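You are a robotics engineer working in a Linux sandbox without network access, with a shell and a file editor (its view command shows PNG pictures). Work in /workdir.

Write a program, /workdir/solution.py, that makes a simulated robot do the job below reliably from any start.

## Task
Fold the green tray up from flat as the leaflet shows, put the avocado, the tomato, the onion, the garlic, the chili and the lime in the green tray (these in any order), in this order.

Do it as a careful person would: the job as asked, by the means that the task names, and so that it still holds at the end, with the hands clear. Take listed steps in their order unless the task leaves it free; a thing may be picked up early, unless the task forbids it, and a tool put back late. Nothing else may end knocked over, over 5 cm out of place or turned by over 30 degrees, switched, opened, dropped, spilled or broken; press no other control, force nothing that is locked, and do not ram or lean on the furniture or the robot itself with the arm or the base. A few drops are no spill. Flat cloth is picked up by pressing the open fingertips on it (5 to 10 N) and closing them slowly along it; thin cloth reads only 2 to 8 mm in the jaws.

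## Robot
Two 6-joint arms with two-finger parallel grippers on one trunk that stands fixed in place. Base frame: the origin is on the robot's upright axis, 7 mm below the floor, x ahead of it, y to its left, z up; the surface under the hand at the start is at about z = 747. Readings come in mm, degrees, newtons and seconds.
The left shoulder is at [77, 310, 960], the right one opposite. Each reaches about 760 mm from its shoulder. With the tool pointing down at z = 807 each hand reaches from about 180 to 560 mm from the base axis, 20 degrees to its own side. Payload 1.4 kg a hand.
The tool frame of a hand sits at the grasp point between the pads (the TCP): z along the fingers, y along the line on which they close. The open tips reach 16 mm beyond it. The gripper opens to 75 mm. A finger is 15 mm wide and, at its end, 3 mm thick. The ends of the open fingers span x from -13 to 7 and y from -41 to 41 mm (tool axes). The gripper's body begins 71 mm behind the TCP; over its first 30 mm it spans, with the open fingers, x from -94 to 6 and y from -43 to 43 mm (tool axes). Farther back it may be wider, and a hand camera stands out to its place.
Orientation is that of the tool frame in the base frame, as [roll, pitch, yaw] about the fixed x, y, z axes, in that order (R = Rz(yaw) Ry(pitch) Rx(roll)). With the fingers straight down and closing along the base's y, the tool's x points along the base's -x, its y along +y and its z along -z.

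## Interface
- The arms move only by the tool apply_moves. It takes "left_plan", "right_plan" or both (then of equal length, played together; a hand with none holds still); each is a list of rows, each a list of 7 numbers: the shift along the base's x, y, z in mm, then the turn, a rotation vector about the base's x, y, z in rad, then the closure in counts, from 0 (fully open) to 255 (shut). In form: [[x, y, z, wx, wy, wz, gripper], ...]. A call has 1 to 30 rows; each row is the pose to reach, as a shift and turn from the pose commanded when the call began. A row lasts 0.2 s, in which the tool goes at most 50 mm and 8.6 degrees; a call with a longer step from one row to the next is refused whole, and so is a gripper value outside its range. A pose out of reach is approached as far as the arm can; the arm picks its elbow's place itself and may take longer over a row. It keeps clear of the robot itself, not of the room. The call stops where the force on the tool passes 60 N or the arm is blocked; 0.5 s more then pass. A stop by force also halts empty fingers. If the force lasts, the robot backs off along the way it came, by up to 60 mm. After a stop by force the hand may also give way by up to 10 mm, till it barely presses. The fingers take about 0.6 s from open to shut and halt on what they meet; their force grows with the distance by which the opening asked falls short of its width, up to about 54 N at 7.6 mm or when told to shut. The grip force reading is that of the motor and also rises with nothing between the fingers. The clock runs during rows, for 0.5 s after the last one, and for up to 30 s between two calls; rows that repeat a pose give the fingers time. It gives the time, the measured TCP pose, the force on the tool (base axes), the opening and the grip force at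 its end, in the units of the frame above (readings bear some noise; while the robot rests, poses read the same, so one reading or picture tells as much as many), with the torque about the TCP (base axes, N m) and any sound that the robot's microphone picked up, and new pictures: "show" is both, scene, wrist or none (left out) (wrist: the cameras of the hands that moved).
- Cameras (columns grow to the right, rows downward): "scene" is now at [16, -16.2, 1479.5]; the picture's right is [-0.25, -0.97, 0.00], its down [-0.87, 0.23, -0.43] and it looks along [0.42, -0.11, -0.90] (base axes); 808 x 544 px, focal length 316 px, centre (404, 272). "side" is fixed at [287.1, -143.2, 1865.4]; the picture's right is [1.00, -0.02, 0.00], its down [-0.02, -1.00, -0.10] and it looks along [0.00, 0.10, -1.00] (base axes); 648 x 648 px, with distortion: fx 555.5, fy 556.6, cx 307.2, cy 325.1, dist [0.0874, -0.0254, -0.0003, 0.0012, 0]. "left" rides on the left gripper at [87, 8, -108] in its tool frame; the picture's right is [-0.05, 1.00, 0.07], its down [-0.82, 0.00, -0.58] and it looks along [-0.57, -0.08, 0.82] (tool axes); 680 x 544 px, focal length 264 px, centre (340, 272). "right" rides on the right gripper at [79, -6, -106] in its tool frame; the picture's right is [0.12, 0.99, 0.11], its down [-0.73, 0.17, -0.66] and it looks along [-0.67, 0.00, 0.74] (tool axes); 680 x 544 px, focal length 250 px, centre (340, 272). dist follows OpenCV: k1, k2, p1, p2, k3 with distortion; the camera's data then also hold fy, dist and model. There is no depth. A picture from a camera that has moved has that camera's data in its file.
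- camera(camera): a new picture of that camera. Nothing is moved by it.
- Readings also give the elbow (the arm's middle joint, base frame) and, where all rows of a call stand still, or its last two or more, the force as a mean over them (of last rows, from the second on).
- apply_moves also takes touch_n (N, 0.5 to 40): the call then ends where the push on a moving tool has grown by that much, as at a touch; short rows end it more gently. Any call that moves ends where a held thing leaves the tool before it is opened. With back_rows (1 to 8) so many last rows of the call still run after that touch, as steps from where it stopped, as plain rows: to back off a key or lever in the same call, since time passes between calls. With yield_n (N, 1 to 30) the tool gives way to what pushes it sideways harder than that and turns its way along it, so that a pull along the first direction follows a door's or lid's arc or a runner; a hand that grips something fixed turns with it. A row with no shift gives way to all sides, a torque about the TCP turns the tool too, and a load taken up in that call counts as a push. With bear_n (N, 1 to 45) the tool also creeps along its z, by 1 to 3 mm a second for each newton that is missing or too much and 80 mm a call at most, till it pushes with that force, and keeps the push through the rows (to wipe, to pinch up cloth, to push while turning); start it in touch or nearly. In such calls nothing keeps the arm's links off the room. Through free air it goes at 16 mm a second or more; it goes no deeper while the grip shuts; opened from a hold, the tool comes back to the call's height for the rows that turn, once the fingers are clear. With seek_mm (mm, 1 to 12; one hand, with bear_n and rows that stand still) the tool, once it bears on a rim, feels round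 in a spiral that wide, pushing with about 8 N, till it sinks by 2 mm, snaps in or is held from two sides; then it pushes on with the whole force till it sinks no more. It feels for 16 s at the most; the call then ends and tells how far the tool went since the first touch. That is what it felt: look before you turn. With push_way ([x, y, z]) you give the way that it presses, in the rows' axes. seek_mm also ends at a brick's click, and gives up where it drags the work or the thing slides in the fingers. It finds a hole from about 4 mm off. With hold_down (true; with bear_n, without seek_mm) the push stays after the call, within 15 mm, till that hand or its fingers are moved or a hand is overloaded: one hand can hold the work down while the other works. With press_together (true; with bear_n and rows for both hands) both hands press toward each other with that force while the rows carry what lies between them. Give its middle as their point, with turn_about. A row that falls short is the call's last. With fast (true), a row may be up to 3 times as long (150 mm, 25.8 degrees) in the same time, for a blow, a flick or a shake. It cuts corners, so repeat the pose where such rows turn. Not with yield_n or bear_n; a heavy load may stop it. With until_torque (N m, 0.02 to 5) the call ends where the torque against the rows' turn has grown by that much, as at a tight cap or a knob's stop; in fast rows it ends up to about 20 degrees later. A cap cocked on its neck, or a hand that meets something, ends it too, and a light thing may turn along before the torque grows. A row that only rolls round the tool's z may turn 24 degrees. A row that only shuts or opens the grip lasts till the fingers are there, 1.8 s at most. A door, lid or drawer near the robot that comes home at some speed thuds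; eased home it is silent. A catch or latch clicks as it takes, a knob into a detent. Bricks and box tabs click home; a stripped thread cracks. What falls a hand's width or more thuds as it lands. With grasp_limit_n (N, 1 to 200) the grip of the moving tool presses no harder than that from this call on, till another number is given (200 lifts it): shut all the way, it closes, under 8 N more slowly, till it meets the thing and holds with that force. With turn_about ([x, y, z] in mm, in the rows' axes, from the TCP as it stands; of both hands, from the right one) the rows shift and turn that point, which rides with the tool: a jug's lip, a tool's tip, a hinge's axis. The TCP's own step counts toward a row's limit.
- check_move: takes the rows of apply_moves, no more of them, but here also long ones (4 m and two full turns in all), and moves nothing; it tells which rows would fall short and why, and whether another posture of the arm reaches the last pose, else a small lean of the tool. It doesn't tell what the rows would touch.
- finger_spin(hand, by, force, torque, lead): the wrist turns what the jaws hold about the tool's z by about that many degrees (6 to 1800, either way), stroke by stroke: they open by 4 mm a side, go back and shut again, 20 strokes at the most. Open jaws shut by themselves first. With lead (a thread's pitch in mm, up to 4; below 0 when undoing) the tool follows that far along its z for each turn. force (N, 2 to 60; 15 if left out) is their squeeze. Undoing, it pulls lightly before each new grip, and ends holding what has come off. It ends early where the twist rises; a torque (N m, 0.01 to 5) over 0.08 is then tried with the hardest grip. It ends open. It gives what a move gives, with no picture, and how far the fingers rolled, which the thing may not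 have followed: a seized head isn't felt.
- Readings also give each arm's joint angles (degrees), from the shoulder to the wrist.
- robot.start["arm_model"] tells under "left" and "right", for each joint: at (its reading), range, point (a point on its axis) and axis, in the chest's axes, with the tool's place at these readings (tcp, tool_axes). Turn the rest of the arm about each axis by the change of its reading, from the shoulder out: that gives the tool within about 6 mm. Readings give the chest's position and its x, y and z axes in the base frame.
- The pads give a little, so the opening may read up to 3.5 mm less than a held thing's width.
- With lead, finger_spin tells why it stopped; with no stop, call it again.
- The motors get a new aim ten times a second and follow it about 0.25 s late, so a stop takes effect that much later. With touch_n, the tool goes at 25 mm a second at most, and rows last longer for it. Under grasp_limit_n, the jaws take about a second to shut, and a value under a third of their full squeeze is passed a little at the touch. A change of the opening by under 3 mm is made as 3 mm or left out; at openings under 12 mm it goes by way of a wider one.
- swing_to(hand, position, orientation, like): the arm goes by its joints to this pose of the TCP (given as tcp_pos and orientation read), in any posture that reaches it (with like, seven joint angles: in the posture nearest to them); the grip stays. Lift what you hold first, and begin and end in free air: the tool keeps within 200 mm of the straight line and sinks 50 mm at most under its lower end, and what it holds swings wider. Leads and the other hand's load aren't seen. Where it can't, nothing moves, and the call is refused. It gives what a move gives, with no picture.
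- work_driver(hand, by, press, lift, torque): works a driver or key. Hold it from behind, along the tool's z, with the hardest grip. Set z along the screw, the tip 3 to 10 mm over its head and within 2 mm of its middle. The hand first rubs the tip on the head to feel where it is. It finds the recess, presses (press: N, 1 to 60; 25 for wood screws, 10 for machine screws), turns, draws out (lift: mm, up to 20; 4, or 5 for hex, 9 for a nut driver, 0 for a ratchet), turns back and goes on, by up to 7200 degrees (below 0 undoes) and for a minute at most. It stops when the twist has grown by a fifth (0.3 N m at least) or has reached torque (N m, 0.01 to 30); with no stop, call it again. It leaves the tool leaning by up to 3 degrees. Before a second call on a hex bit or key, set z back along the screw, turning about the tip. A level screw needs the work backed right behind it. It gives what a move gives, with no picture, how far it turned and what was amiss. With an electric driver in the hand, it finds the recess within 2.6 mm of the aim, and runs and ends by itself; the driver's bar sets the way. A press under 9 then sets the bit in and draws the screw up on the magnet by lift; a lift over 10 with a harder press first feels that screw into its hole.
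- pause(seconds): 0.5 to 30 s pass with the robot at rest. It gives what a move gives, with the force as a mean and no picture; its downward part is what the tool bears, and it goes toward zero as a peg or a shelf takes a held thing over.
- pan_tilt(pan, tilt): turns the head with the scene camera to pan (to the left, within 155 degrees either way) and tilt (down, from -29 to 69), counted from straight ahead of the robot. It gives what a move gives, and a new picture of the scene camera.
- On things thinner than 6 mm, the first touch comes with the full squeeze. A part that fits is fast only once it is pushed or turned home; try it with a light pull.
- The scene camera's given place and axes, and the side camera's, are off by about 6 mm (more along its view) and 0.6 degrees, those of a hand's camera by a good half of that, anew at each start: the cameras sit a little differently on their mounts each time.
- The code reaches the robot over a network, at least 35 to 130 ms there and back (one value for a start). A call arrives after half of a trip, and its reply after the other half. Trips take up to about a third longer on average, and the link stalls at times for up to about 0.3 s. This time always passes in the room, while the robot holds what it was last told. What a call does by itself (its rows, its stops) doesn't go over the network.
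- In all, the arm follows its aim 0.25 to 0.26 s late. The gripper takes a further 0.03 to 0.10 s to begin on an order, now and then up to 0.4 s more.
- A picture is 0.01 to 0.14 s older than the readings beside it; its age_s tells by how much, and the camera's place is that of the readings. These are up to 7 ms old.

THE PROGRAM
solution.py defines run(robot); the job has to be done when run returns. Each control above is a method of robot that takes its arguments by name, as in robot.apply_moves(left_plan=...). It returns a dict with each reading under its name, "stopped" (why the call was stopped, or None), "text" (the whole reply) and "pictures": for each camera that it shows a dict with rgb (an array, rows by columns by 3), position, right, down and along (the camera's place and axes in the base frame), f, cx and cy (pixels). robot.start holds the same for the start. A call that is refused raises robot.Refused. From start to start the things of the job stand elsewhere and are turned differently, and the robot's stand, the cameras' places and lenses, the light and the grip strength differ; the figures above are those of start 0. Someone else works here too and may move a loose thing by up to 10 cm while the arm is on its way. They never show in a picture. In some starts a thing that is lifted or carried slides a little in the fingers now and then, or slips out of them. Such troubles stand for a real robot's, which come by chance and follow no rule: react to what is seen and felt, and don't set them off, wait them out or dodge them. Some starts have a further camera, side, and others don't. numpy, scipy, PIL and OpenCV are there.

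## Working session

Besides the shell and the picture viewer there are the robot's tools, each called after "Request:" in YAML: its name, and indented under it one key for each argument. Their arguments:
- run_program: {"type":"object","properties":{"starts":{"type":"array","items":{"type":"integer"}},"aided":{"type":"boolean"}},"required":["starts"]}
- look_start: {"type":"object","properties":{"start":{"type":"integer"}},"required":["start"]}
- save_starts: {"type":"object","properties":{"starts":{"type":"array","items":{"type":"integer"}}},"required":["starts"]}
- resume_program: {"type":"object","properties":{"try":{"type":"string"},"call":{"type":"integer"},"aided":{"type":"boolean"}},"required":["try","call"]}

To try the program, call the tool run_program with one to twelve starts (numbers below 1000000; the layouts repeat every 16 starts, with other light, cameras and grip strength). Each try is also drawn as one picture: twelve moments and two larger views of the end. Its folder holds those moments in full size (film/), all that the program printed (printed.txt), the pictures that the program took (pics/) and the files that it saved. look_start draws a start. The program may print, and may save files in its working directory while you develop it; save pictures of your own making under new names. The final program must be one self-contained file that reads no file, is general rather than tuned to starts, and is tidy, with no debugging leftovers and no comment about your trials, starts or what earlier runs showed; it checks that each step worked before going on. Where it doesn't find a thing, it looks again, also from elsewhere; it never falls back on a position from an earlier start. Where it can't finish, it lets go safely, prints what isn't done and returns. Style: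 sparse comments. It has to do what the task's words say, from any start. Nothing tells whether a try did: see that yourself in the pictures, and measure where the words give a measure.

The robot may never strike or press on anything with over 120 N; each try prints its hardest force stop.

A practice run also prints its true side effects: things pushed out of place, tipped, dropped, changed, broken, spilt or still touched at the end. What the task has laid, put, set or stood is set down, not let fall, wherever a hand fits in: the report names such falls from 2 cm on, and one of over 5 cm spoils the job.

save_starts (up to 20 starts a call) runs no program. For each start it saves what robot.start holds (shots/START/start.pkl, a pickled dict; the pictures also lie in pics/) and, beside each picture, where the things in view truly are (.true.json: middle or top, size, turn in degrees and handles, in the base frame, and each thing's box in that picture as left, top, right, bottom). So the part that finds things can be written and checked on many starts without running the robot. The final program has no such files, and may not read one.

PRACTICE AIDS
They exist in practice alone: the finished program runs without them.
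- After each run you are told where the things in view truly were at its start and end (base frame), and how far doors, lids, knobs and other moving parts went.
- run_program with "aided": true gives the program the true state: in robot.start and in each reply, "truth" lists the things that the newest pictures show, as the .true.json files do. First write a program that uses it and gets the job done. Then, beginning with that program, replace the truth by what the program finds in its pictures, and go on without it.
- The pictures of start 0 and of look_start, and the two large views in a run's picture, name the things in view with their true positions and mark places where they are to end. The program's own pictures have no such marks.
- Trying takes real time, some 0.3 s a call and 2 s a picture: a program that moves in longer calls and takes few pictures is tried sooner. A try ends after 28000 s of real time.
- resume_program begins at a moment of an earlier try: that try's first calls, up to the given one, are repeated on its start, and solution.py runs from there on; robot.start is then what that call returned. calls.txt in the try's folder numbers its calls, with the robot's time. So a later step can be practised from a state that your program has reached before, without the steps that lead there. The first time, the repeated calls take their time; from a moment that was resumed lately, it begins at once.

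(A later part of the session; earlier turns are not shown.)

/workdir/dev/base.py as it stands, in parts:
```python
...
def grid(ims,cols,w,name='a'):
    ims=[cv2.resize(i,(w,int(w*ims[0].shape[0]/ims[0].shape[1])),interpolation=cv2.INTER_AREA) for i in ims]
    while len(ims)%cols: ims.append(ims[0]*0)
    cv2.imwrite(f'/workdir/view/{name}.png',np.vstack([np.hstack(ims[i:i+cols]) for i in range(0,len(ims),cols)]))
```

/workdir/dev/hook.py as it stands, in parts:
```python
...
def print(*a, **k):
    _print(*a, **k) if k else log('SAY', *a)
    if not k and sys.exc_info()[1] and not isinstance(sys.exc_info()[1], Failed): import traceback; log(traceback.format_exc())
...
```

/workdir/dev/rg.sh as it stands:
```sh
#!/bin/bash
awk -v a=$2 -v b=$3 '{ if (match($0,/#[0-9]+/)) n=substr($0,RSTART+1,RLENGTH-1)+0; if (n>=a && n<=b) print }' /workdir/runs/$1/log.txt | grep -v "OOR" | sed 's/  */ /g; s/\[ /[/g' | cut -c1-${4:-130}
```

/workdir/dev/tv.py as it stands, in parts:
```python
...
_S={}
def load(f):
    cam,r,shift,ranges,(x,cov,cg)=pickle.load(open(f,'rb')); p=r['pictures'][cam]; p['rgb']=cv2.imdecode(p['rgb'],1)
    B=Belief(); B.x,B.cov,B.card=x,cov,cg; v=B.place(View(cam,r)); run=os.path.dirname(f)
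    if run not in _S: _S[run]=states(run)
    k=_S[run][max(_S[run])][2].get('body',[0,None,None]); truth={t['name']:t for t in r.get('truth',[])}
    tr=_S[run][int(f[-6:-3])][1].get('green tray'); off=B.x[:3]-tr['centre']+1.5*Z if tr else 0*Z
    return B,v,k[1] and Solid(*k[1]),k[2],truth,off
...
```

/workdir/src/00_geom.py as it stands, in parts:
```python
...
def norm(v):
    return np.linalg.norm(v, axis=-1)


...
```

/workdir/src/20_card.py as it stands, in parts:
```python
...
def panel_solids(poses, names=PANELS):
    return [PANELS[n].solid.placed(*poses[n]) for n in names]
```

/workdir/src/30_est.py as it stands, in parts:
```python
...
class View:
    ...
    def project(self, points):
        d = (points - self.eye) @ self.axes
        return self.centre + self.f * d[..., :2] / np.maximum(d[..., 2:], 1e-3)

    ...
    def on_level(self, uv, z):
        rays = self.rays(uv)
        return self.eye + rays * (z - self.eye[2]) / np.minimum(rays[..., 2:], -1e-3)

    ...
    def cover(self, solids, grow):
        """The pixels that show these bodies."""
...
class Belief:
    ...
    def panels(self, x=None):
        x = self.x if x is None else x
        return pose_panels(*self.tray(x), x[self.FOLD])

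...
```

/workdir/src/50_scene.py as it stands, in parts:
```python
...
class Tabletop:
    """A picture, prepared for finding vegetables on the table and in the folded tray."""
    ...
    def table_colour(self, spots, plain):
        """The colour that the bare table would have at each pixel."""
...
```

```bash
cd /workdir && cat src/00_geom.py src/10_arm.py src/20_card.py src/40_motion.py
```

```text
"""Folds the green tray as the leaflet shows and packs the six vegetables into it. Units: mm, degrees, N."""
import itertools
import re
from collections import namedtuple

import cv2
import numpy as np
from scipy.ndimage import grey_erosion, uniform_filter1d
from scipy.optimize import least_squares
from scipy.spatial import ConvexHull
from scipy.spatial.transform import Rotation

HANDS = ('left', 'right')
SIDE = {'left': 1, 'right': -1}
HAND_ON = {1: 'left', -1: 'right'}
X, Y, Z = np.eye(3)
DOWN = np.diag([-1., 1., -1.])
RAD = np.pi / 180


class Failed(Exception):
    pass


# ---------------------------------------------------------------- geometry

def sin(a):
    return np.sin(np.radians(a))


def cos(a):
    return np.cos(np.radians(a))


def norm(v):
    return np.linalg.norm(v, axis=-1)


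def unit(v):
    return np.asarray(v, float) / (norm(v)[..., None] + 1e-12)


def dot(a, b):
    return np.sum(a * b, axis=-1)


def turn(rotvec):
    return cv2.Rodrigues(np.radians(np.asarray(rotvec, float)))[0]


def turn_of(R):
    return np.degrees(Rotation.from_matrix(R).as_rotvec())


def box(xs, ys, zs):
    return [(x, y, z) for x in xs for y in ys for z in zs]


BALL = unit(np.array([v for v in box(*[range(-2, 3)] * 3) if max(map(abs, v)) == 2]))


class Solid:
    """A convex body."""

    def __init__(self, points, planes=None):
        self.points = np.array(points, float)
        self.planes = np.unique(ConvexHull(points).equations.round(5), axis=0) if planes is None else planes

    def placed(self, p, R):
        normals = self.planes[:, :3] @ R.T
        return Solid(self.points @ R.T + p, np.c_[normals, self.planes[:, 3] - normals @ p])

    def entry(self, origin, rays, grow=0.):
        """Where each ray enters the body, in ray lengths; inf for a miss."""
        slope = rays @ self.planes[:, :3].T + 1e-9
        t = (grow - self.planes[:, :3] @ origin - self.planes[:, 3]) / slope
        near = np.where(slope < 0, t, 0).max(-1)
        return np.where(np.maximum(near, 0) < np.where(slope > 0, t, np.inf).min(-1), near, np.inf)

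    def gap(self, points):
        return (points @ self.planes[:, :3].T + self.planes[:, 3]).max(-1)


def first_hit(solids, origin, rays, grow=0.):
    return np.min([s.entry(origin, rays, grow) for s in solids], axis=0)


# ---------------------------------------------------------------- arms

JOINT_RANGE = np.array([[-148, 173], [-88, 118], [14, 175], [-88, 88], [2, 178], [-118, 118]], float)
SERVO_GIVE = np.array([.16, .14, .17, 4., 4.1, 6.])  # degrees per N m
CHEST = np.array([0, 0, 960.])
UPPER_ARM, FOREARM, WRIST, ELBOW_BEND = 264., 252.3, 74., 13.76
TCP_FROM_WRIST = np.array([44.5, 0, 166.3])
FINGER = {s: Solid(box((-5, 6), (0, 3 * s), [16]) + box((-72, 6), (0, 25 * s), [-62])) for s in (1, -1)}
PALM = Solid(box((-94, 6), (-43, 43), (-62, -104)))
CUFF = Solid(box((-78, -10), (-34, 34), (-104, -235)))
CAMERA = Solid(box((55, 110), (-30, 30), (-95, -140)))
LENS = Solid(np.vstack([12 * BALL, box([-85], (-12, 12), (-30, -55))]))  # with its bracket, from the camera's place


def forward(hand, q):
    """Tool place and axes, and a point and the axis of each joint."""
    s = SIDE[hand]
    out = np.array([cos(q[0]), -s * sin(q[0]), 0])
    across = np.array([-out[1], out[0], 0])
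    pitch = q[1] + q[2] + q[3]
    upper, fore, wrist, pivot = (out * sin(a) + Z * cos(a) for a in (q[1], q[1] + q[2] - ELBOW_BEND, pitch, pitch - 90))
    points = np.cumsum([CHEST + [60, 300 * s, 0], 20 * out, UPPER_ARM * upper, FOREARM * fore, WRIST * wrist, 0 * Z], 0)
    z = wrist * sin(q[4]) - s * across * cos(q[4])
    R = np.column_stack([-pivot, np.cross(pivot, z), z]) @ turn(-s * q[5] * Z)
    return points[5] + R @ TCP_FROM_WRIST, R, points, np.array([-s * Z, across, across, across, s * pivot, -s * z])


def inverse(hand, p, R):
    s = SIDE[hand]
    w = p - R @ TCP_FROM_WRIST - CHEST - [60, 300 * s, 0]
    out = unit([w[0], w[1], 0])
    z = R[:, 2]
    pitch = np.arctan2(z @ out, z[2]) % (2 * np.pi)
    r, h = w @ out - WRIST * np.sin(pitch) - 20, w[2] - WRIST * np.cos(pitch)
    c = (r * r + h * h - UPPER_ARM ** 2 - FOREARM ** 2) / (2 * UPPER_ARM * FOREARM)
    bend = np.arccos(np.clip(c, -1, 1))
    shoulder = np.arctan2(r, h) - np.arctan2(FOREARM * np.sin(bend), UPPER_ARM + FOREARM * np.cos(bend))
    elbow = bend + ELBOW_BEND * RAD
    pivot = np.sin(pitch) * Z - np.cos(pitch) * out
    return np.degrees([-s * np.arctan2(out[1], out[0]), shoulder, elbow, pitch - shoulder - elbow,
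                       np.pi / 2 + s * np.arcsin(z[1] * out[0] - z[0] * out[1]),
                       s * np.arctan2(-R[:, 1] @ pivot, -R[:, 0] @ pivot)])


def slack(q):
    return np.minimum(q - JOINT_RANGE[:, 0], JOINT_RANGE[:, 1] - q).min()


def torques(hand, q, force, moment):
    """Joint torques from the arm's own weight, and from a wrench at the tool."""
    p, R, points, axes = forward(hand, q)
    masses = ((1.3, points[1:3].mean(0), 2), (1., points[2:4].mean(0), 3), (.45, points[3], 3), (.4, points[4], 4),
              (.8, p - 106 * R[:, 2], 6))
    sink = np.cross(axes, Z)
    weight = sum(9.81 * m * dot(sink, c - points) * (np.arange(6) < n) for m, c, n in masses)
    return weight / 1000, dot(axes, np.cross(p - points, force)) / 1000 + axes @ moment


def hand_solids(p, R, width):
    return [FINGER[s].placed(p + s * width / 2 * R[:, 1], R) for s in (1, -1)] + [b.placed(p, R) for b in (PALM, CUFF, CAMERA)]


def link_solids(hand, q):
    points = forward(hand, q)[2]
    ball = 42 * unit(np.array(box((-1, 1), (-1, 1), (-1, 1)) + [X, Y, Z, -X, -Y, -Z]))
    return [Solid(np.vstack([a + ball, b + ball])) for a, b in zip(points[1:4], points[2:5])]


def read_pose(reading, hand):
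    return (np.array(reading[hand + '_tcp_pos'], float),
            Rotation.from_euler('xyz', reading[hand + '_orientation'], degrees=True).as_matrix())


# ---------------------------------------------------------------- the card
# Tray frame: x towards the back wall, y along the tray to the left, z up from the table.

CARD = 3.
HALF_WIDTH, HALF_LENGTH, EAR_ROOT, WALL, RIM, INNER = 86.5, 133.3, 130., 53.3, 6.8, 50.2
FLAP = WALL + RIM + INNER
INSIDE = np.array([HALF_WIDTH, HALF_LENGTH - RIM]) - CARD / 2


class Panel:
    """A stiff part of the blank, given flat, with samples along its edges (which run anticlockwise)."""

    def __init__(self, parent, pivot, axis, corners, cuts, mirror):
        self.parent, self.pivot, self.axis = parent, np.array([*np.multiply(pivot, mirror), CARD / 2]), axis
        self.solid = Solid([(*np.multiply(c, mirror), z) for c in corners for z in (0, CARD)])
        rows = []
        for line, flips in cuts:
            for a, b in zip(np.array(line, float), line[1:]):
                d = unit(b - a)
                for t in np.linspace(0, 1, max(5, round(norm(b - a) / 3)) + 1)[1:-1]:
                    rows += [[*(a + t * (b - a)) * m, CARD / 2, d[1] * m[0], -d[0] * m[1], 0] for m in np.multiply(flips, mirror)]
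        self.points, self.normals = np.hsplit(np.reshape(rows, (-1, 6)), 2)


def make_panels():
    once, both_x, both_y = [(1, 1)], [(1, 1), (-1, 1)], [(1, 1), (1, -1)]
    edge, top, rim, end = HALF_WIDTH + WALL, HALF_LENGTH + WALL, HALF_LENGTH + WALL + RIM, HALF_LENGTH + FLAP
    slot = [(28.2, 123.8), (28.2, 129.1), (64.3, 129.1), (64.3, 123.8), (28.2, 123.8)]
    ear = [(138, EAR_ROOT), (133.7, 188), (122.2, 211.6), (94, 211.6), (90.7, 207), (90.7, EAR_ROOT)]

    def strip(x0, y0, x1, y1):
        return [(-x0, y0), (x0, y0), (x1, y1), (-x1, y1)]

    panels = {'floor': Panel(None, (0, 0), Z, strip(HALF_WIDTH, -HALF_LENGTH, HALF_WIDTH, HALF_LENGTH),
                             [(slot, both_x + [(1, -1), (-1, -1)])], (1, 1))}
    for s in (1, -1):
        wall = [(x, y) for x in (HALF_WIDTH, edge) for y in (-EAR_ROOT, EAR_ROOT)]
        panels['wall', s] = Panel('floor', (HALF_WIDTH, 0), -s * Y, wall,
                                  [([(edge, 0), (edge, EAR_ROOT)], both_y), ([(85, EAR_ROOT), (85, 0)], both_y)], (s, 1))
        for t in (1, -1):
            panels['ear', s, t] = Panel(('wall', s), (0, EAR_ROOT), t * X, ear, [(ear, once)], (s, t))
        panels['outer', s] = Panel('floor', (0, HALF_LENGTH), s * X, strip(88, HALF_LENGTH, 88, top),
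                                   [([(88.3, HALF_LENGTH + 4), (88.3, top)], both_x), ([(0, 132), (80, 132)], both_x)], (1, s))
        panels['rim', s] = Panel(('outer', s), (0, top), s * X, strip(84.5, top, 84.5, rim),
                                 [([(0, top - 1.5), (80, top - 1.5)], both_x)], (1, s))
        panels['inner', s] = Panel(('rim', s), (0, rim), s * X, strip(84.5, rim, 81.5, end),
                                   [([(84, rim), (81.1, end), (65, end)], both_x), ([(28, end), (0, end)], both_x)], (1, s))
    return panels


PANELS = make_panels()
HINGES = list(PANELS)[1:]


def ancestry(name):
    return [] if name == 'floor' else [name] + ancestry(PANELS[name].parent)


def pose_panels(origin, axes, angles):
    poses = {'floor': (origin, axes)}
    for name, angle in zip(HINGES, angles):
        panel = PANELS[name]
        p, R = poses[panel.parent]
        folded = R @ turn(angle * panel.axis)
        poses[name] = p + (R - folded) @ panel.pivot, folded
    return poses


def edge_samples(poses, names):
    """Points on the edges, their outward directions, their panels' normals and which hinges carry them."""
    parts = [(PANELS[n].points @ poses[n][1].T + poses[n][0], PANELS[n].normals @ poses[n][1].T,
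              np.tile(poses[n][1][:, 2], (len(PANELS[n].points), 1)),
              np.tile([h in ancestry(n) for h in HINGES], (len(PANELS[n].points), 1))) for n in names]
    return [np.vstack(column) for column in zip(*parts)]


def panel_solids(poses, names=PANELS):
    return [PANELS[n].solid.placed(*poses[n]) for n in names]


# ---------------------------------------------------------------- moving

OPEN = 75.
TIP, CORNER = np.array([.5, 0, 16.]), np.array([5, 0, 16.])
WORLD = 0 * Z, np.eye(3)
Row = namedtuple('Row', 'p R width push step')


class Arm:
    """Moves a point of the tool through waypoints, which are given in a frame and inherit what they leave out."""

    def __init__(self, body, hand):
        self.body, self.hand, self.side = body, hand, SIDE[hand]
        self.command, self.width, self.adrift = Row(*read_pose(body.reading, hand), OPEN, 0 * Z, 40.), OPEN, False
        self.frame, self.point, self.R, self.queue, self.stance = WORLD, TIP, DOWN, [], None
        self.shoulder, self.sideways = CHEST + [60, 300 * self.side, 0], turn(-90 * self.side * Z) @ DOWN
        self.lens = (body.reading['pictures'][hand]['position'] - self.command.p) @ self.command.R

    @property
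    def other(self):
        return self.body.arms[-self.side]

    def opening(self):
        return self.body.reading[self.hand + '_grip_width']

    def force(self):
        return self.body.reading[self.hand + '_wrist_force'] @ self.frame[1]

    def tool(self):
        return self.body.belief.tool(self.hand, self.body.reading)

    def where(self):
        (p, R), (origin, axes) = self.tool(), self.frame
        return (p + R @ self.point - origin) @ axes

    def use(self, frame=None):
        """Takes waypoints in this frame from now on; by default that of the tray as it now stands."""
        frame = frame or self.body.belief.tray()
        self.frame, self.R, self.point = frame, frame[1].T @ self.frame[1] @ self.R, TIP
        return self

    def joints(self, at, R, point=TIP, push=0 * Z):
        origin, axes = self.frame
        return self.body.belief.joints_for(self.hand, origin + axes @ (at - R @ point), axes @ R, axes @ push, point)

    def row(self, at, R, push, step=40.):
        """The command for a waypoint. Where the arm is too short or the wrist would meet the leaflet, the hand leans away."""
        (origin, axes), leaflet = self.frame, self.body.leaflet
        pivot = unit(np.cross(origin + axes @ at - self.shoulder, Z)) @ axes
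        for lean in range(40):
            q, room = self.joints(at, turn(lean * pivot) @ R, self.point, push)
            p, turned, points, spindles = forward(self.hand, q)
            if room > 3 and not (leaflet and leaflet.gap(points[4] + 50 * self.side * spindles[4]) < 52):
                return Row(p, turned, self.width, axes @ push, step)
        raise Failed('a place is out of reach for the %s arm' % self.hand)

    def reaching(self, at, R=DOWN):
        """The orientation R, leant away from the shoulder as far as it takes to reach a point in the room."""
        away = (at - self.shoulder) * [1, 1, 0]
        return turn(np.clip((norm(away) - 435) / 4, 0, 55) * np.cross(unit(away), Z)) @ R

    def add(self, at, R=None, point=None, push=0 * Z, width=None, step=40.):
        self.R = self.R if R is None else R
        self.point = self.point if point is None else point
        self.width = self.width if width is None else width
        self.stance = None
        self.queue.append(self.row(at, self.R, push, step))

    def to(self, at, R=None, point=None, push=0 * Z, width=None, step=40., **options):
        self.add(at, R, point, push, width, step)
        return self.run(**options)

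    def brace(self, at, press):
        """Presses on a spot, and from now on answers every sideways push of the other hand with an equal one."""
        self.to(at, push=-press * Z, step=8)
        self.stance = at, press

    def answer(self, push):
        (at, press), push = self.stance, push * [1, 1, 0] @ self.frame[1]
        return self.row(at, self.R, -max(norm(push) - 2, 0) * unit(push) - press * Z)

    def steady(self):
        """Draws what it presses on back to where that lay."""
        for force in (2, 3, 4.5, 6, 8) if self.stance else ():
            astray = self.frame[1] @ (self.where() - self.stance[0]) * [1, 1, 0]
            if norm(astray) < 9:
                break
            self.body.play({self: [self.answer((2 + force * share) * unit(astray)) for share in (.5, 1, 1, 1, 1, .5, 0)]})

    def grip(self, width, force):
        self.width = width
        self.queue.append(self.command._replace(width=width))
        self.run(grasp_limit_n=force)
        return self.opening()

    def rows(self):
        rows = [self.command]
        for end in self.queue:
            start = rows[-1]
            spin = turn_of(end.R @ start.R.T)
            need = norm(end.p - start.p) / end.step, norm(spin) / np.clip(end.step / 2.5, 2, 8), norm((end.push - start.push)[:2]) / 3
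            for t in np.linspace(0, 1, 2 + int(max(need) - 1e-6))[1:]:
                rows.append(end._replace(p=start.p + t * (end.p - start.p), R=turn(t * spin) @ start.R,
                                         push=start.push + t * (end.push - start.push)))
        return rows[1:]

    def run(self, **options):
        """Plays the waypoints. Returns whether a touch that was asked for ended them."""
        while self.queue:
            rows = self.rows()
            plans, self.queue = {self: rows[:30]}, rows[30:]
            if self.other.stance and any(row.push[:2].any() for row in [self.command] + rows[:30]):
                plans[self.other] = [self.other.answer(row.push) for row in rows[:30]]
            reply = self.body.play(plans, **options)
            if 'held thing left' in reply['text']:
                row = re.search(r'stopped in row (\d+)', reply['text'])
                self.queue = rows[min(int(row[1]) if row else 30, len(rows)) - 1:]
                if self.other.stance:
                    self.other.brace(*self.other.stance)
            elif reply['stopped']:
                self.queue = []
                if 'touch_n' not in options:
                    raise Failed(reply['stopped'])
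                return True
        return False

    def rise(self, height):
        """Goes straight up till the fingertips are at least that high over the table."""
        if self.stance:
            self.to(self.stance[0] + 4 * Z, step=3)
        self.use(WORLD)
        at, level = self.where(), self.body.belief.tray()[0][2] + height
        if at[2] < level - 5:
            self.to([at[0], at[1], level])

    def park(self):
        self.rise(130)
        rest = np.array([300, 470 * self.side, self.body.belief.tray()[0][2] + 210])
        if norm(self.where() - rest) > 15:
            self.to(rest, DOWN)


class Body:
    def __init__(self, robot):
        self.robot, self.reading, self.belief = robot, robot.start, Belief()
        self.arms = {SIDE[hand]: Arm(self, hand) for hand in HANDS}
        self.clicks, self.things, self.packed, self.lifted, self.empty_spots = 0, {}, {}, set(), []
        self.leaflet = self.table_edge = self.workplace = self.stage = None

    def call(self, control, **arguments):
        try:
            reply = getattr(self.robot, control)(**arguments)
        except self.robot.Refused as refusal:
            raise Failed(refusal) from None
        if 'time_s' in reply:
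            self.reading = reply
        self.clicks += sum(line.count('click') for line in reply['text'].splitlines() if line.startswith('heard'))
        return reply

    def play(self, plans, **options):
        for arm, rows in plans.items():
            options[arm.hand + '_plan'] = [[*(row.p - arm.command.p), *(turn_of(row.R @ arm.command.R.T) * RAD),
                                            255 * (1 - row.width / OPEN)] for row in rows]
        before, reply = self.reading, self.call('apply_moves', **options)
        for arm, rows in plans.items():
            arm.command = rows[-1]
        for arm in self.arms.values():
            arm.adrift |= bool(reply['stopped']) or arm.hand + ' hand out of reach' in reply['text']
            if reply['stopped'] or arm.adrift and norm(arm.force()) < 4:
                arm.command = Row(*read_pose(before if arm.stance else reply, arm.hand), arm.command.width, 0 * Z, 40.)
                arm.adrift = arm.tool()[0][2] < self.belief.x[2] + 85
        return reply

    def run_both(self):
        """Plays both arms' waypoints together, one to a row."""
        plans = {arm: arm.queue for arm in self.arms.values()}
        for arm in plans:
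            arm.queue = []
        for i in range(0, max(map(len, plans.values())), 30):
            if stop := self.play({arm: rows[i:i + 30] for arm, rows in plans.items()})['stopped']:
                raise Failed(stop)

    def park(self):
        for arm in sorted(self.arms.values(), key=lambda a: -a.tool()[0][2]):
            arm.park()

    def let_go(self):
        for arm in self.arms.values():
            arm.queue, arm.stance = [], None
        for arm in self.arms.values():
            if arm.opening() > 4:
                arm.grip(min(arm.opening() + 25, OPEN), 200)
        self.park()

    def view(self, camera):
        return self.belief.place(View(camera, {**self.reading, **self.call('camera', camera=camera)}))

    def look(self, camera, shift=.5, ranges=None):
        view = self.view(camera)
        self.belief.update(view, shift, ranges)
        return view
```

```bash
cd /workdir && cat dev/hook.py dev/sv.py dev/e45.py dev/mk.sh dev/brief.sh
```

```text
import pickle, glob, time, sys
np.set_printoptions(precision=1, suppress=True, linewidth=220)
_log = None
def log(*a):
    global _log
    if _log is None: _log = open('log.txt', 'a')
    print(*a, file=_log, flush=True)
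_print = print
def print(*a, **k):
    _print(*a, **k) if k else log('SAY', *a)
    if not k and sys.exc_info()[1] and not isinstance(sys.exc_info()[1], Failed): import traceback; log(traceback.format_exc())
def short(n):
    if n[0] == 'wall': return 'B' if n[1] > 0 else 'F'
    if n[0] == 'ear': return ('l' if n[2] > 0 else 'r') + ('b' if n[1] > 0 else 'f')
    return ('L' if n[1] > 0 else 'R') + {'outer': 'o', 'rim': 't', 'inner': 'i'}[n[0]]
def truename(n, flip):
    fb = lambda s: 'back' if s * flip > 0 else 'front'; lr = lambda s: 'left' if s * flip > 0 else 'right'
    if n[0] == 'wall': return 'green tray %s wall' % fb(n[1])
    if n[0] == 'ear': return 'green tray %s %s ear' % (lr(n[2]), fb(n[1]))
    return 'green tray %s %s' % (lr(n[1]), {'outer': 'outer wall', 'rim': 'wall top', 'inner': 'inner wall'}[n[0]])
_Body = Body
class Body(_Body):
    def __init__(self, robot):
        if robot.start['time_s']: robot.start['pictures'] = {h: {'position': 0 * Z} for h in HANDS}
        _Body.__init__(self, robot); self.n = 0; self.truth = {}; self.extra = {}; self.note(robot.start); self.resumed = False
        for f in ['/workdir/runs/%s/state2.pk' % SRC] if self.reading['time_s'] else []:
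            with open(f, 'rb') as fh:
                try:
                    while True:
                        k, st = pickle.load(fh)
                        if st[0] == AT: best = st; self.resumed = True
                except EOFError: pass
            if self.resumed:
                self.n, self.truth, self.extra, bel, arms = best; self.belief.__dict__.update(bel)
                for s in arms:
                    a = self.arms[s]; a.__dict__.update(arms[s]); a.queue = []; a.command = Row(*a.command) if len(a.command) > 2 else Row(*a.command, a.width, 0 * Z, 40.)
                k = self.extra.get('body')
                if k: self.clicks, self.table_edge = k[0], k[2]; self.leaflet = k[1] and Solid(*k[1]); self.things, self.packed = ({n: Thing(*v) for n, v in d.items()} for d in self.extra.get('things', ({}, {})))
                self.workplace = self.extra.get('workplace') or self.belief.tray(); self.stage = self.extra.get('stage'); self.lifted = self.extra.get('lifted', set())
                for s, a in self.arms.items():
                    if 'lens' not in arms[s]: r = robot.camera(camera=a.hand); p, R = read_pose(robot.start, a.hand); a.lens = (r['pictures'][a.hand]['position'] - p) @ R; globals()['AT'] += 1
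                break
        assert self.resumed or not self.reading['time_s']
        import atexit; atexit.register(self.save); self.n = globals().get('AT', self.n) if self.resumed else 0
    def key(self): return (self.reading['time_s'], [round(v) for h in HANDS for v in self.reading[h + '_tcp_pos']])
    def save(self):
        self.extra['workplace'] = self.workplace; self.extra['stage'] = self.stage; self.extra['lifted'] = self.lifted
        self.extra['body'] = self.clicks, self.leaflet and (self.leaflet.points, self.leaflet.planes), self.table_edge
        self.extra['things'] = [{n: (t.name, t.centre, t.axes, t.radii) for n, t in d.items()} for d in (self.things, self.packed)]
        with open('state2.pk', 'ab') as f:
            pickle.dump((self.key(), (self.n, self.truth, self.extra, {k: v for k, v in self.belief.__dict__.items() if k != 'seen'},
                                      {s: {k: tuple(v) if k == 'command' else v for k, v in a.__dict__.items() if k not in ('body', 'queue')} for s, a in self.arms.items()})), f)
    def note(self, r):
        self.now = {t['name']: t for t in r.get('truth', [])}; self.truth.update(self.now)
    def call(self, control, **kw):
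        self.save(); self.n += 1
        r = _Body.call(self, control, **kw); self.note(r)
        if control == 'apply_moves':
            f = sys._getframe(1)
            while f.f_code.co_name in ('run', 'to', 'grip', 'run_both', 'play', 'brace') and f.f_back.f_code.co_name != '<module>': f = f.f_back
            with open('moves.txt', 'a') as fh:
                for h in HANDS:
                    if h + '_plan' in kw: a = self.arms[SIDE[h]]; print('#%d' % self.n, f.f_code.co_name, h[0], a.where().round().astype(int), 'w%.1f' % a.opening(), 'g%.0f' % r[h + '_gripper_force'], a.force().round().astype(int), file=fh)
        extra = [l for l in r['text'].split('\n') if l and not l.startswith(('left_', 'right_', 'chest', 'head', 'time_s', 'left joints', 'right joints', 'taken', 'stops so far'))]
        if r.get('stopped') and not extra: extra = ['STOP ' + r['stopped'][:60]]
        if extra and (control != 'check_move' or 'short' in r['text']): log('  #%d' % self.n, ' | '.join(extra).replace('the force on the tool changed by as much as was asked; the commanded pose now lies on the row\'s line, as far along as the tool got', 'touch').replace('out of reach, approached as far as the arm can', 'OOR')[:170])
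        return r
    def play(self, plans, **o):
        r = _Body.play(self, plans, **o)
        with open('servo.txt', 'a') as fh:
            for a in plans: print(self.n, a.side, '%.1f' % norm(a.command.push), *('%.2f' % v for v in np.r_[inverse(a.hand, a.command.p, a.command.R), inverse(a.hand, *read_pose(r, a.hand)), r[a.hand + '_wrist_force']]), file=fh)
        return r
    def look(self, camera, shift=.5, ranges=None, tag=None):
        B = self.belief; before = B.x.copy(), B.cov.copy(), dict(B.card)
        v = _Body.look(self, camera, shift, ranges)
        r = dict(v.reading); pic = dict(r['pictures'][camera]); pic['rgb'] = cv2.imencode('.png', pic['rgb'], [cv2.IMWRITE_PNG_COMPRESSION, 1])[1]; r['pictures'] = {camera: pic}
        pickle.dump((camera, r, shift, ranges, before), open('look%03d.pk' % self.n, 'wb'))
        self.report(tag or (lambda f: f.f_back.f_code.co_name if f.f_code.co_name == 'inspect' else '~' + f.f_code.co_name)(sys._getframe(1)), camera, '%d/%d' % (v.match.hits, v.match.misses), ranges)
        return v
    def view(self, camera):
        v = _Body.view(self, camera); B = self.belief
        if sys._getframe(1).f_code.co_name != 'look':
            r = dict(v.reading); pic = dict(r['pictures'][camera]); pic['rgb'] = cv2.imencode('.png', pic['rgb'], [cv2.IMWRITE_PNG_COMPRESSION, 1])[1]; r['pictures'] = {camera: pic}
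            pickle.dump((camera, r, 3, None, (B.x.copy(), B.cov.copy(), dict(B.card))), open('view%03d.pk' % self.n, 'wb'))
        return v
    def peek(self, camera, tag=''):
        self.call('camera', camera=camera); self.report(tag, camera, '', None, False)
    def report(self, tag, camera, text, ranges, est=True):
        B = self.belief; t = self.truth.get('green tray'); flip = -1 if t and t['yaw'] > 0 else 1; out = []
        for n in HINGES:
            a = B.angle(*n); tr = self.now.get(truename(n, flip), {}).get('now'); old = self.extra.get(n, (0, 0))
            if (ranges and n in ranges) or abs(a - old[0]) > 2.5 or (tr is not None and (abs(tr - old[1]) > 1.5 or (est and abs(tr - a) > 5))):
                out.append(short(n) + ('%.0f' % a if est else '') + ('' if tr is None else '(%.0f)' % tr)); self.extra[n] = a, old[1] if tr is None else tr
        if est: out.append('T%s' % B.x[:4].round(0).astype(int))
        if camera in HANDS:
            a = self.arms[SIDE[camera]]; p, R = a.tool(); o, T = B.tray()
            out.append('tip%s w%.0f F%s' % (((p + R @ a.point - o + (B.x[B.JITTER[:3]] if est else 0)) @ T).round(0).astype(int), a.opening(), a.force().round(0).astype(int)))
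        log('#%d %s %s %s' % (self.n, tag, camera[0], text), *out)

_survey, _plan_slide, _identify, _Errand = survey, plan_slide, identify, Errand
def I(v): return str(np.round(v).astype(int).tolist()).replace(' ', '')
def err(body, g):
    t = body.truth.get('green tray'); off = body.belief.x[:3] - t['centre'] + 1.5 * Z if t else 0 * Z
    return I((g.centre - off - (body.truth[g.name]['centre'] if g.name in body.truth else 0))[:2])
def survey(body):
    _survey(body)
    log('#%d survey T' % body.n, I(body.belief.x[:4]), '' if body.leaflet else 'NOLEAF', *[(n[0].upper() if n in body.packed else n[0]) + err(body, g) + '%.1f' % g.doubt for n, g in sorted(body.things.items())])
def plan_slide(body):
    r = _plan_slide(body); log('  plan', I(r[0]), I(r[-1])); return r
def identify(body, view, level=None):
    r = _identify(body, view, level); n = body.extra.get('target')
    if view.name in HANDS:
        p, R = body.arms[SIDE[view.name]].tool()
        log('#%d ~sees' % body.n, *([err(body, r[n]), I(2 * r[n].radii[:2]), 'z%.0f' % (r[n].centre[2] - r[n].radii[2] - body.belief.x[2]), 'in' + I((r[n].centre - p) @ R), '%.1f' % r[n].doubt] if n in r else ['NOT', list(r)]))
    return r
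class Errand(_Errand):
    def run(self):
        self.body.extra['target'] = self.name; _Errand.run(self)
    def grasp(self):
        _Errand.grasp(self); log('#%d pick' % self.body.n, self.name, 'w%.1f' % self.arm.opening(), self.body.truth.get(self.name, {}).get('size', [0, 0])[1], I(self.held.centre))
    def feel_table(self, at):
        r = _Errand.feel_table(self, at); log('#%d ~felt' % self.body.n, '%.0f' % (r - self.body.belief.x[2]), 'F' + I(self.arm.force())); return r
    def lower(self, at, way, beyond=0):
        r = _Errand.lower(self, at, way, beyond); arm = self.arm; R = arm.R
        log('#%d ~lower' % arm.body.n, I(at), 'lean%.0f yaw%.0f' % (np.degrees(np.arccos(min(-R[2, 2], 1))), np.degrees(np.arctan2(-R[0, 1], R[1, 1]))), 'w%.0f' % arm.opening(), I(arm.where() - at), 'F' + I(arm.force()), '' if r else 'BLOCKED'); return r
# sv.py RUN n... : redo identify on saved views and draw
__name__='x'; exec(open('/workdir/dev/tv.py').read())
class Bd: pass
def redo(run,n,level=None):
    f=(glob.glob(f'{run}/view{n:03d}.pk')+glob.glob(f'{run}/look{n:03d}.pk'))[0]; B,v,leaf,edge,truth,off=load(f); B.finished=B.x[B.FOLD].min()>60
    ex=_S[run][n][2]; b=Bd(); b.belief=B; b.leaflet=leaf; b.empty_spots=[]; b.lifted=ex.get('lifted',set()); ex=_S[run][n-1][2]
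    b.things,b.packed=({k:Thing(*x) for k,x in d.items()} for d in ex.get('things',({},{})))
    if v.name=='scene': sight_tray(B,v)
    r=identify(b,v,level); T=_S[run][n][1]
    os.environ.get('Q') or print(n,*['%s%s%s z%.0f %.1f'%(k[0],(t.centre-off-T[k]['centre'])[:2].round().astype(int).tolist(),(2*t.radii[:2]).round().astype(int).tolist(),t.centre[2]-t.radii[2]-B.x[2],t.doubt) for k,t in r.items()])
    return draw(v,r.values())
ims=[]
for a in sys.argv[1:]:
    if '_' in a: run=glob.glob('/workdir/runs/'+a)[0]
    else: ims.append(redo(run,int(a)))
c=min(len(ims),3 if len(ims) not in (4,7,8,10,11,12) else 4); grid(ims,c,min(680,1400//c))
SRC,AT='088_start10',436
def run(robot):
    body=Body(robot); body.belief.finished=True
    try: pack(body)
    except Failed as e: log('FAILED',e)
    body.let_go()
#!/bin/bash
cat /workdir/src/*.py /workdir/dev/hook.py "$@" > /workdir/solution.py
#!/bin/bash
# counts of steps and anything unusual
for r in $(/workdir/dev/last.sh $1); do echo -n "== $(basename $r) "; for k in plan raise_wall crease_wall fold_ear start_flap close_end; do echo -n "${k:0:2}$(grep -c " $k " $r/log.txt) "; done
grep -v "survey\|plan\|~\|: touch$\|raise_wall\|crease_wall\|fold_ear\|start_flap\|close_end\|hold_down\|tuck_ears\|heard: click\(, click\)*$" $r/log.txt | sed 's/  */ /g; s/^#[0-9]* pick \(.\)[a-z]* w/\1/; s/\.0 \[/[/; s/; the commanded pose.*//; s/ (the readings are.*//; s/ (1 is at the shoulder)//' | cut -c1-130 | head -${2:-30} | tr '\n' ';'; echo; done
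```

```bash
cd /workdir && cat dev/tv.py | head -60; dev/rg.sh 090_start5 425 560 | cut -c1-150 | head -70
```

```text
# tv.py 'glob of view files' [cam filter] : find things in saved views
exec(open('/workdir/dev/base.py').read())
VEG=('avocado','lime','chili','tomato','onion','garlic')
def states(run):
    out={}
    with open(run+'/state2.pk','rb') as fh:
        try:
            while True: k,st=pickle.load(fh); out[st[0]]=st
        except EOFError: pass
    return out
_S={}
def load(f):
    cam,r,shift,ranges,(x,cov,cg)=pickle.load(open(f,'rb')); p=r['pictures'][cam]; p['rgb']=cv2.imdecode(p['rgb'],1)
    B=Belief(); B.x,B.cov,B.card=x,cov,cg; v=B.place(View(cam,r)); run=os.path.dirname(f)
    if run not in _S: _S[run]=states(run)
    k=_S[run][max(_S[run])][2].get('body',[0,None,None]); truth={t['name']:t for t in r.get('truth',[])}
    tr=_S[run][int(f[-6:-3])][1].get('green tray'); off=B.x[:3]-tr['centre']+1.5*Z if tr else 0*Z
    return B,v,k[1] and Solid(*k[1]),k[2],truth,off
SPH=unit(np.random.randn(800,3))
def draw(v,things):
    im=v.reading['pictures'][v.name]['rgb'][...,::-1].copy()
    for t in things:
        if t: cv2.polylines(im,[cv2.convexHull((v.project(t.centre+SPH*t.radii_towards(SPH)@t.axes.T)*16).astype(np.int32))],True,(255,0,255),1,cv2.LINE_AA,4); cv2.putText(im,t.name[0],tuple((v.project(t.centre)+12).astype(int).tolist()),0,.6,(255,0,0),2)
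    return im
if __name__=='__main__':
    ims=[]
    for f in sorted(glob.glob('/workdir/runs/'+sys.argv[1]+'/view*.pk')):
        B,v,leaf,edge,truth,off=load(f)
        if v.name=='scene': continue
        p,R=B.tool(v.name,v.reading); n=min((k for k in VEG if k in truth),key=lambda k:norm(p+110*R[:,2]-truth[k]['centre']))
        t0=time.time(); g=Tabletop(v,B,leaf).find(n); t=truth[n]
        print(f[14:-3],n,g and ((g.centre-off-t['centre']).round(),(2*g.radii-t['size']).round(),round((g.yaw-t['yaw']+90)%180-90)),'%.1f'%(time.time()-t0))
        c=np.clip(v.project(np.array(t['centre'])+off).astype(int),90,[590,454]); ims.append(draw(v,[g])[c[1]-90:c[1]+90,c[0]-90:c[0]+90])
    grid(ims,6,200)
#428 survey T [375,47,743,1] A[-3,3]1.4 C[-3,-4]1.1 G[-1,1]0.6 L[0,0]0.6 o[0,0]0.7 t[0,0]1.3
#431 ~sees [-23,5] [58,55] z5 in[24,-2,77] 1.7
#433 ~sees [-21,10] [59,55] z10 in[5,2,86] 1.7
#435 ~sees [-24,7] [57,55] z5 in[-5,-4,50] 1.5
#437 ~lower [663,-184,765] lean36 yaw-18 w75 [-1,0,2] F[-4,-1,1] 
#438 ~felt 2 F[2,2,5]
#438 ~sees [-23,7] [57,55] z4 in[-7,0,-2] 1.5
SAY Looking again: the jaws missed the tomato.
#446 survey T [378,48,743,1] A[-3,4]1.4 C[-3,-4]1.2 G[-1,1]0.7 L[0,0]0.6 o[1,-1]0.8 t[0,0]1.6
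#449 ~sees [-22,-2] [54,57] z3 in[22,0,79] 1.5
#451 ~sees [-29,-4] [59,55] z8 in[5,-1,84] 1.5
#453 ~sees [-21,-1] [55,55] z3 in[-14,-1,57] 1.5
#455 ~lower [684,-197,765] lean36 yaw9 w75 [1,2,2] F[-2,0,1] 
#457 ~felt 1 F[-7,-1,8]
#457 ~sees [-20,-1] [56,55] z3 in[-7,-2,-3] 1.4
#463 pick tomato w52.9 58.0 [-2,0,1]
#465 ~sight_tray r 164/23 T[372 47 743 1] tip[30 -10 103] w53 F[-5 -5 0]
#468 ~lower [30,-84,27] lean0 yaw90 w53 [0,-3,1] F[0,0,7] 
#475 survey T [376,48,743,1] A[-3,3]1.4 C[-3,-4]1.1 G[-1,1]0.7 L[0,0]0.6 o[0,-1]0.8 T[-2,-1]1.3
#478 ~sees [-19,0] [52,51] z-1 in[54,20,92] 1.1
#481 ~lower [685,-311,745] lean38 yaw-0 w75 [0,0,3] F[-4,0,1] 
#482 ~felt 5 F[-3,-1,10]
#485 ~sees [-22,3] [51,50] z2 in[35,6,99] 1.1
#486 ~sees [-22,3] [51,50] z2 in[0,-1,55] 1.1
#488 ~lower [753,-309,773] lean54 yaw5 w75 [1,-1,1] F[-3,0,1] 
SAY Looking again: the jaws missed the onion.
#497 survey T [378,48,743,1] A[-3,4]1.4 C[-3,-4]1.1 G[-1,0]0.7 L[0,0]0.6 o[1,-1]1.0 T[-2,-1]1.3
#500 ~sees [-16,11] [54,52] z2 in[-7,-68,88] 1.3
#502 ~sees [-21,2] [50,53] z-2 in[52,21,107] 1.1
#505 ~lower [711,-309,745] lean38 yaw-0 w75 [1,0,3] F[-3,0,2] 
#507 ~felt 2 F[-7,-1,10]
#510 ~sees [-23,2] [50,52] z-0 in[46,31,104] 1.0
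#511 ~sees [-23,2] [50,52] z-0 in[3,6,60] 1.0
#513 ~lower [780,-311,772] lean62 yaw14 w75 [-1,0,1] F[-7,0,2] 
SAY Looking again: the jaws missed the onion.
#522 survey T [380,48,743,1] A[-2,3]1.3 C[-2,-3]1.0 G[-1,1]0.6 L[0,0]0.6 o[2,-1]1.1 T[-2,-1]1.3
SAY Beginning a step anew: the rest was not found or could not be taken.
#526 survey T [381,48,743,1] A[-3,3]1.4 C[-2,-3]1.0 G[-2,0]0.6 L[0,0]0.6 o[3,-1]0.8 T[-2,-1]1.3
SAY Beginning a step anew: the rest was not found or could not be taken.
#530 survey T [382,48,743,1] A[-2,3]1.4 C[-3,-4]1.1 G[-2,0]0.7 L[0,0]0.6 o[3,-1]0.8 T[-2,-1]1.3
SAY Stopped: the rest was not found or could not be taken.
SAY Not done: packing the onion.
```

```bash
cd /workdir && python3 dev/sv.py 090_start5 435 438 486 511 && ls runs/090_start5 | tr '\n' ' ' | cut -c1-1500
```

```text
435 t[-24, 7][57, 55] z4 1.5Traceback (most recent call last):
  File "/workdir/dev/sv.py", line 15, in <module>
    else: ims.append(redo(run,int(a)))
                     ~~~~^^^^^^^^^^^^
  File "/workdir/dev/sv.py", line 5, in redo
    f=(glob.glob(f'{run}/view{n:03d}.pk')+glob.glob(f'{run}/look{n:03d}.pk'))[0]; B,v,leaf,edge,truth,off=load(f); B.finished=B.x[B.FOLD].min()>60
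      ~~~~~~~~~~~~~~~~~~~~~~~~~~~~~~~~~~~~~~~~~~~~~~~~~~~~~~~~~~~~~~~~~~~~~~~^^^
IndexError: list index out of range
```

View /workdir/view/a.png

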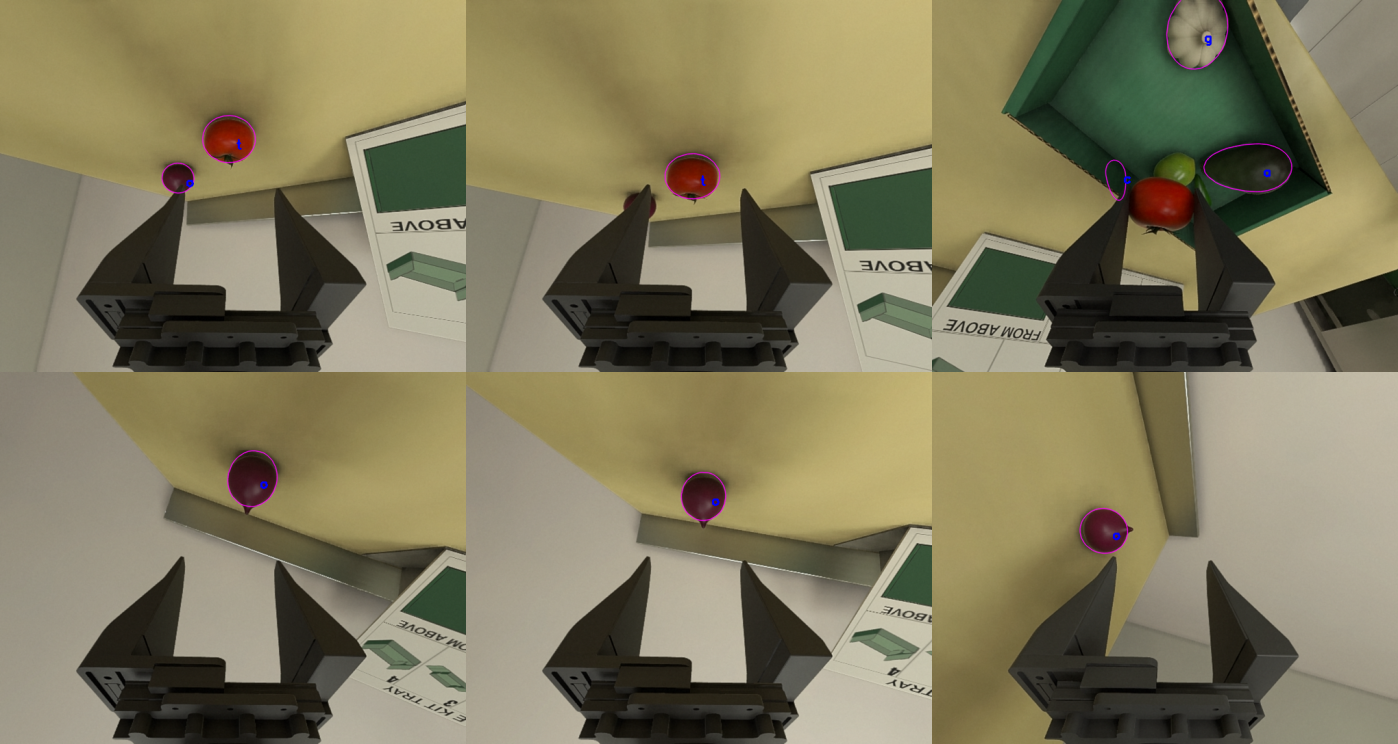

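```bash
cd /workdir && cat > dev/mk2.py <<'EOF'
# masks close up: mk2.py RUN n name ...
__name__='x'; exec(open('/workdir/dev/tv.py').read())
ims=[]; args=sys.argv[1:]
while args:
    a=args.pop(0)
    if '_' in a: run=glob.glob('/workdir/runs/'+a)[0]; continue
    n=int(a); name=args.pop(0)
    B,v,leaf,edge,truth,off=load(f'{run}/view{n:03d}.pk'); B.finished=True; T=Tabletop(v,B,leaf); t=_S[run][n][1][name]
    c=np.clip(v.project(np.array(t['centre'])+off).astype(int),70,v.size-70); sl=np.s_[c[1]-70:c[1]+70,c[0]-70:c[0]+70]
    rgb=v.reading['pictures'][v.name]['rgb'][...,::-1]
    uv=np.stack(np.meshgrid(*map(np.arange, v.size)), -1); card=v.cover(panel_solids(B.panels()),3)
    col=v.colour-np.float32([*v.card[:2],0]); keep=T.colour; T.colour=col
    table=T.table_colour(v.on_level(uv[::4,::4],T.level)-B.x[:3],~(card|T.hidden)[::4,::4]); ch=col-table
    print(n,name,'table',table[c[1],c[0]].round(2),'eye h',(v.eye[2]-B.x[2]).round(), 'size',t['size'])
    g=lambda a,s:np.dstack([np.clip(a*s,0,255).astype(np.uint8)]*3)
    ims+=[rgb[sl].copy(),g(T.bold[sl],255),g(norm(ch[...,:2])[sl],400),g(-ch[...,2][sl],150)]
grid(ims,8,175)
EOF
python3 dev/mk2.py 090_start5 435 tomato 453 tomato 486 onion 511 onion; grep -h "pick\|sees" runs/090_start1/log.txt | tail -22 | cut -c1-80
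```

```text
435 tomato table [ 0.6 -0.1  4.9] eye h 97.0 size [58.0, 58.0, 39.0]
453 tomato table [ 0.6 -0.1  4.9] eye h 96.0 size [58.0, 58.0, 39.0]
#626 ~sees [-524,863] [43,44] z-4 in[-4,-3,94] 1.2
#628 ~sees [-607,827] [45,47] z-0 in[71,48,53] 1.4
#631 ~sees [-506,929] [47,47] z3 in[-147,-25,82] 2.1
#633 ~sees [-596,897] [47,48] z2 in[75,51,82] 1.3
#635 ~sees [-531,935] [46,46] z-0 in[-76,-28,86] 2.0
#637 ~sees [-616,898] [50,48] z4 in[73,48,80] 1.4
#644 ~sees [-525,868] [42,38] z-11 in[-9,0,104] 1.5
#646 ~sees [-616,840] [44,46] z-1 in[77,47,55] 1.3
#649 ~sees [-558,906] [43,44] z-7 in[-94,-1,93] 2.1
#651 ~sees [-647,880] [51,50] z6 in[75,48,79] 1.6
#653 ~sees [-589,943] [43,44] z-7 in[-91,7,91] 2.2
#655 ~sees [-542,988] [42,44] z-7 in[-70,-1,96] 2.3
#662 ~sees [-628,857] [51,48] z5 in[81,51,84] 1.4
#664 ~sees [-571,919] [46,46] z0 in[-88,19,85] 2.0
#666 ~sees [-524,964] [46,46] z1 in[-70,3,87] 2.1
#668 ~sees [-626,946] [57,54] z13 in[86,48,69] 1.9
#670 ~sees [-572,993] [44,42] z-8 in[-78,1,93] 2.3
#677 ~sees [-620,842] [49,51] z6 in[76,53,81] 1.5
#679 ~sees [-560,906] [43,44] z-7 in[-93,-7,92] 2.2
#681 ~sees [-481,990] [47,47] z2 in[-121,0,84] 2.0
#683 ~sees [-580,964] [55,54] z13 in[83,51,70] 1.9
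#685 ~sees [-536,1005] [42,44] z-8 in[-66,-3,92] 2.3Traceback (most recent call last):
  File "/workdir/dev/mk2.py", line 8, in <module>
    B,v,leaf,edge,truth,off=load(f'{run}/view{n:03d}.pk'); B.finished=True; T=Tabletop(v,B,leaf); t=_S[run][n][1][name]
                            ~~~~^^^^^^^^^^^^^^^^^^^^^^^^^
  File "<string>", line 13, in load
FileNotFoundError: [Errno 2] No such file or directory: '/workdir/runs/090_start5/view486.pk'
```

View /workdir/view/a.png

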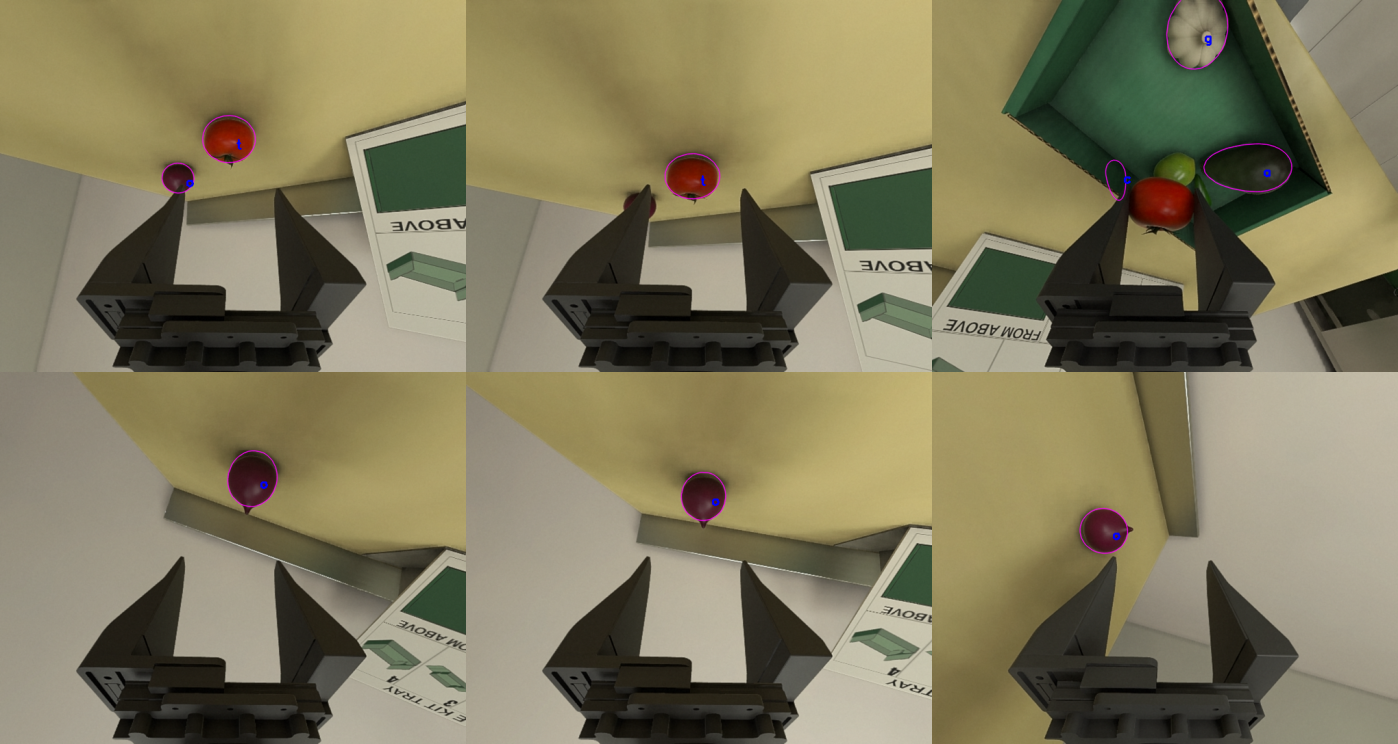

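```bash
cd /workdir && python3 dev/mk2.py 090_start5 435 tomato 453 tomato 485 onion 510 onion
```

```text
435 tomato table [ 0.6 -0.1  4.9] eye h 97.0 size [58.0, 58.0, 39.0]
453 tomato table [ 0.6 -0.1  4.9] eye h 96.0 size [58.0, 58.0, 39.0]
485 onion table [ 0.6 -0.1  5. ] eye h 99.0 size [55.0, 55.0, 57.0]
510 onion table [ 0.6 -0.1  5. ] eye h 102.0 size [55.0, 55.0, 57.0]
```

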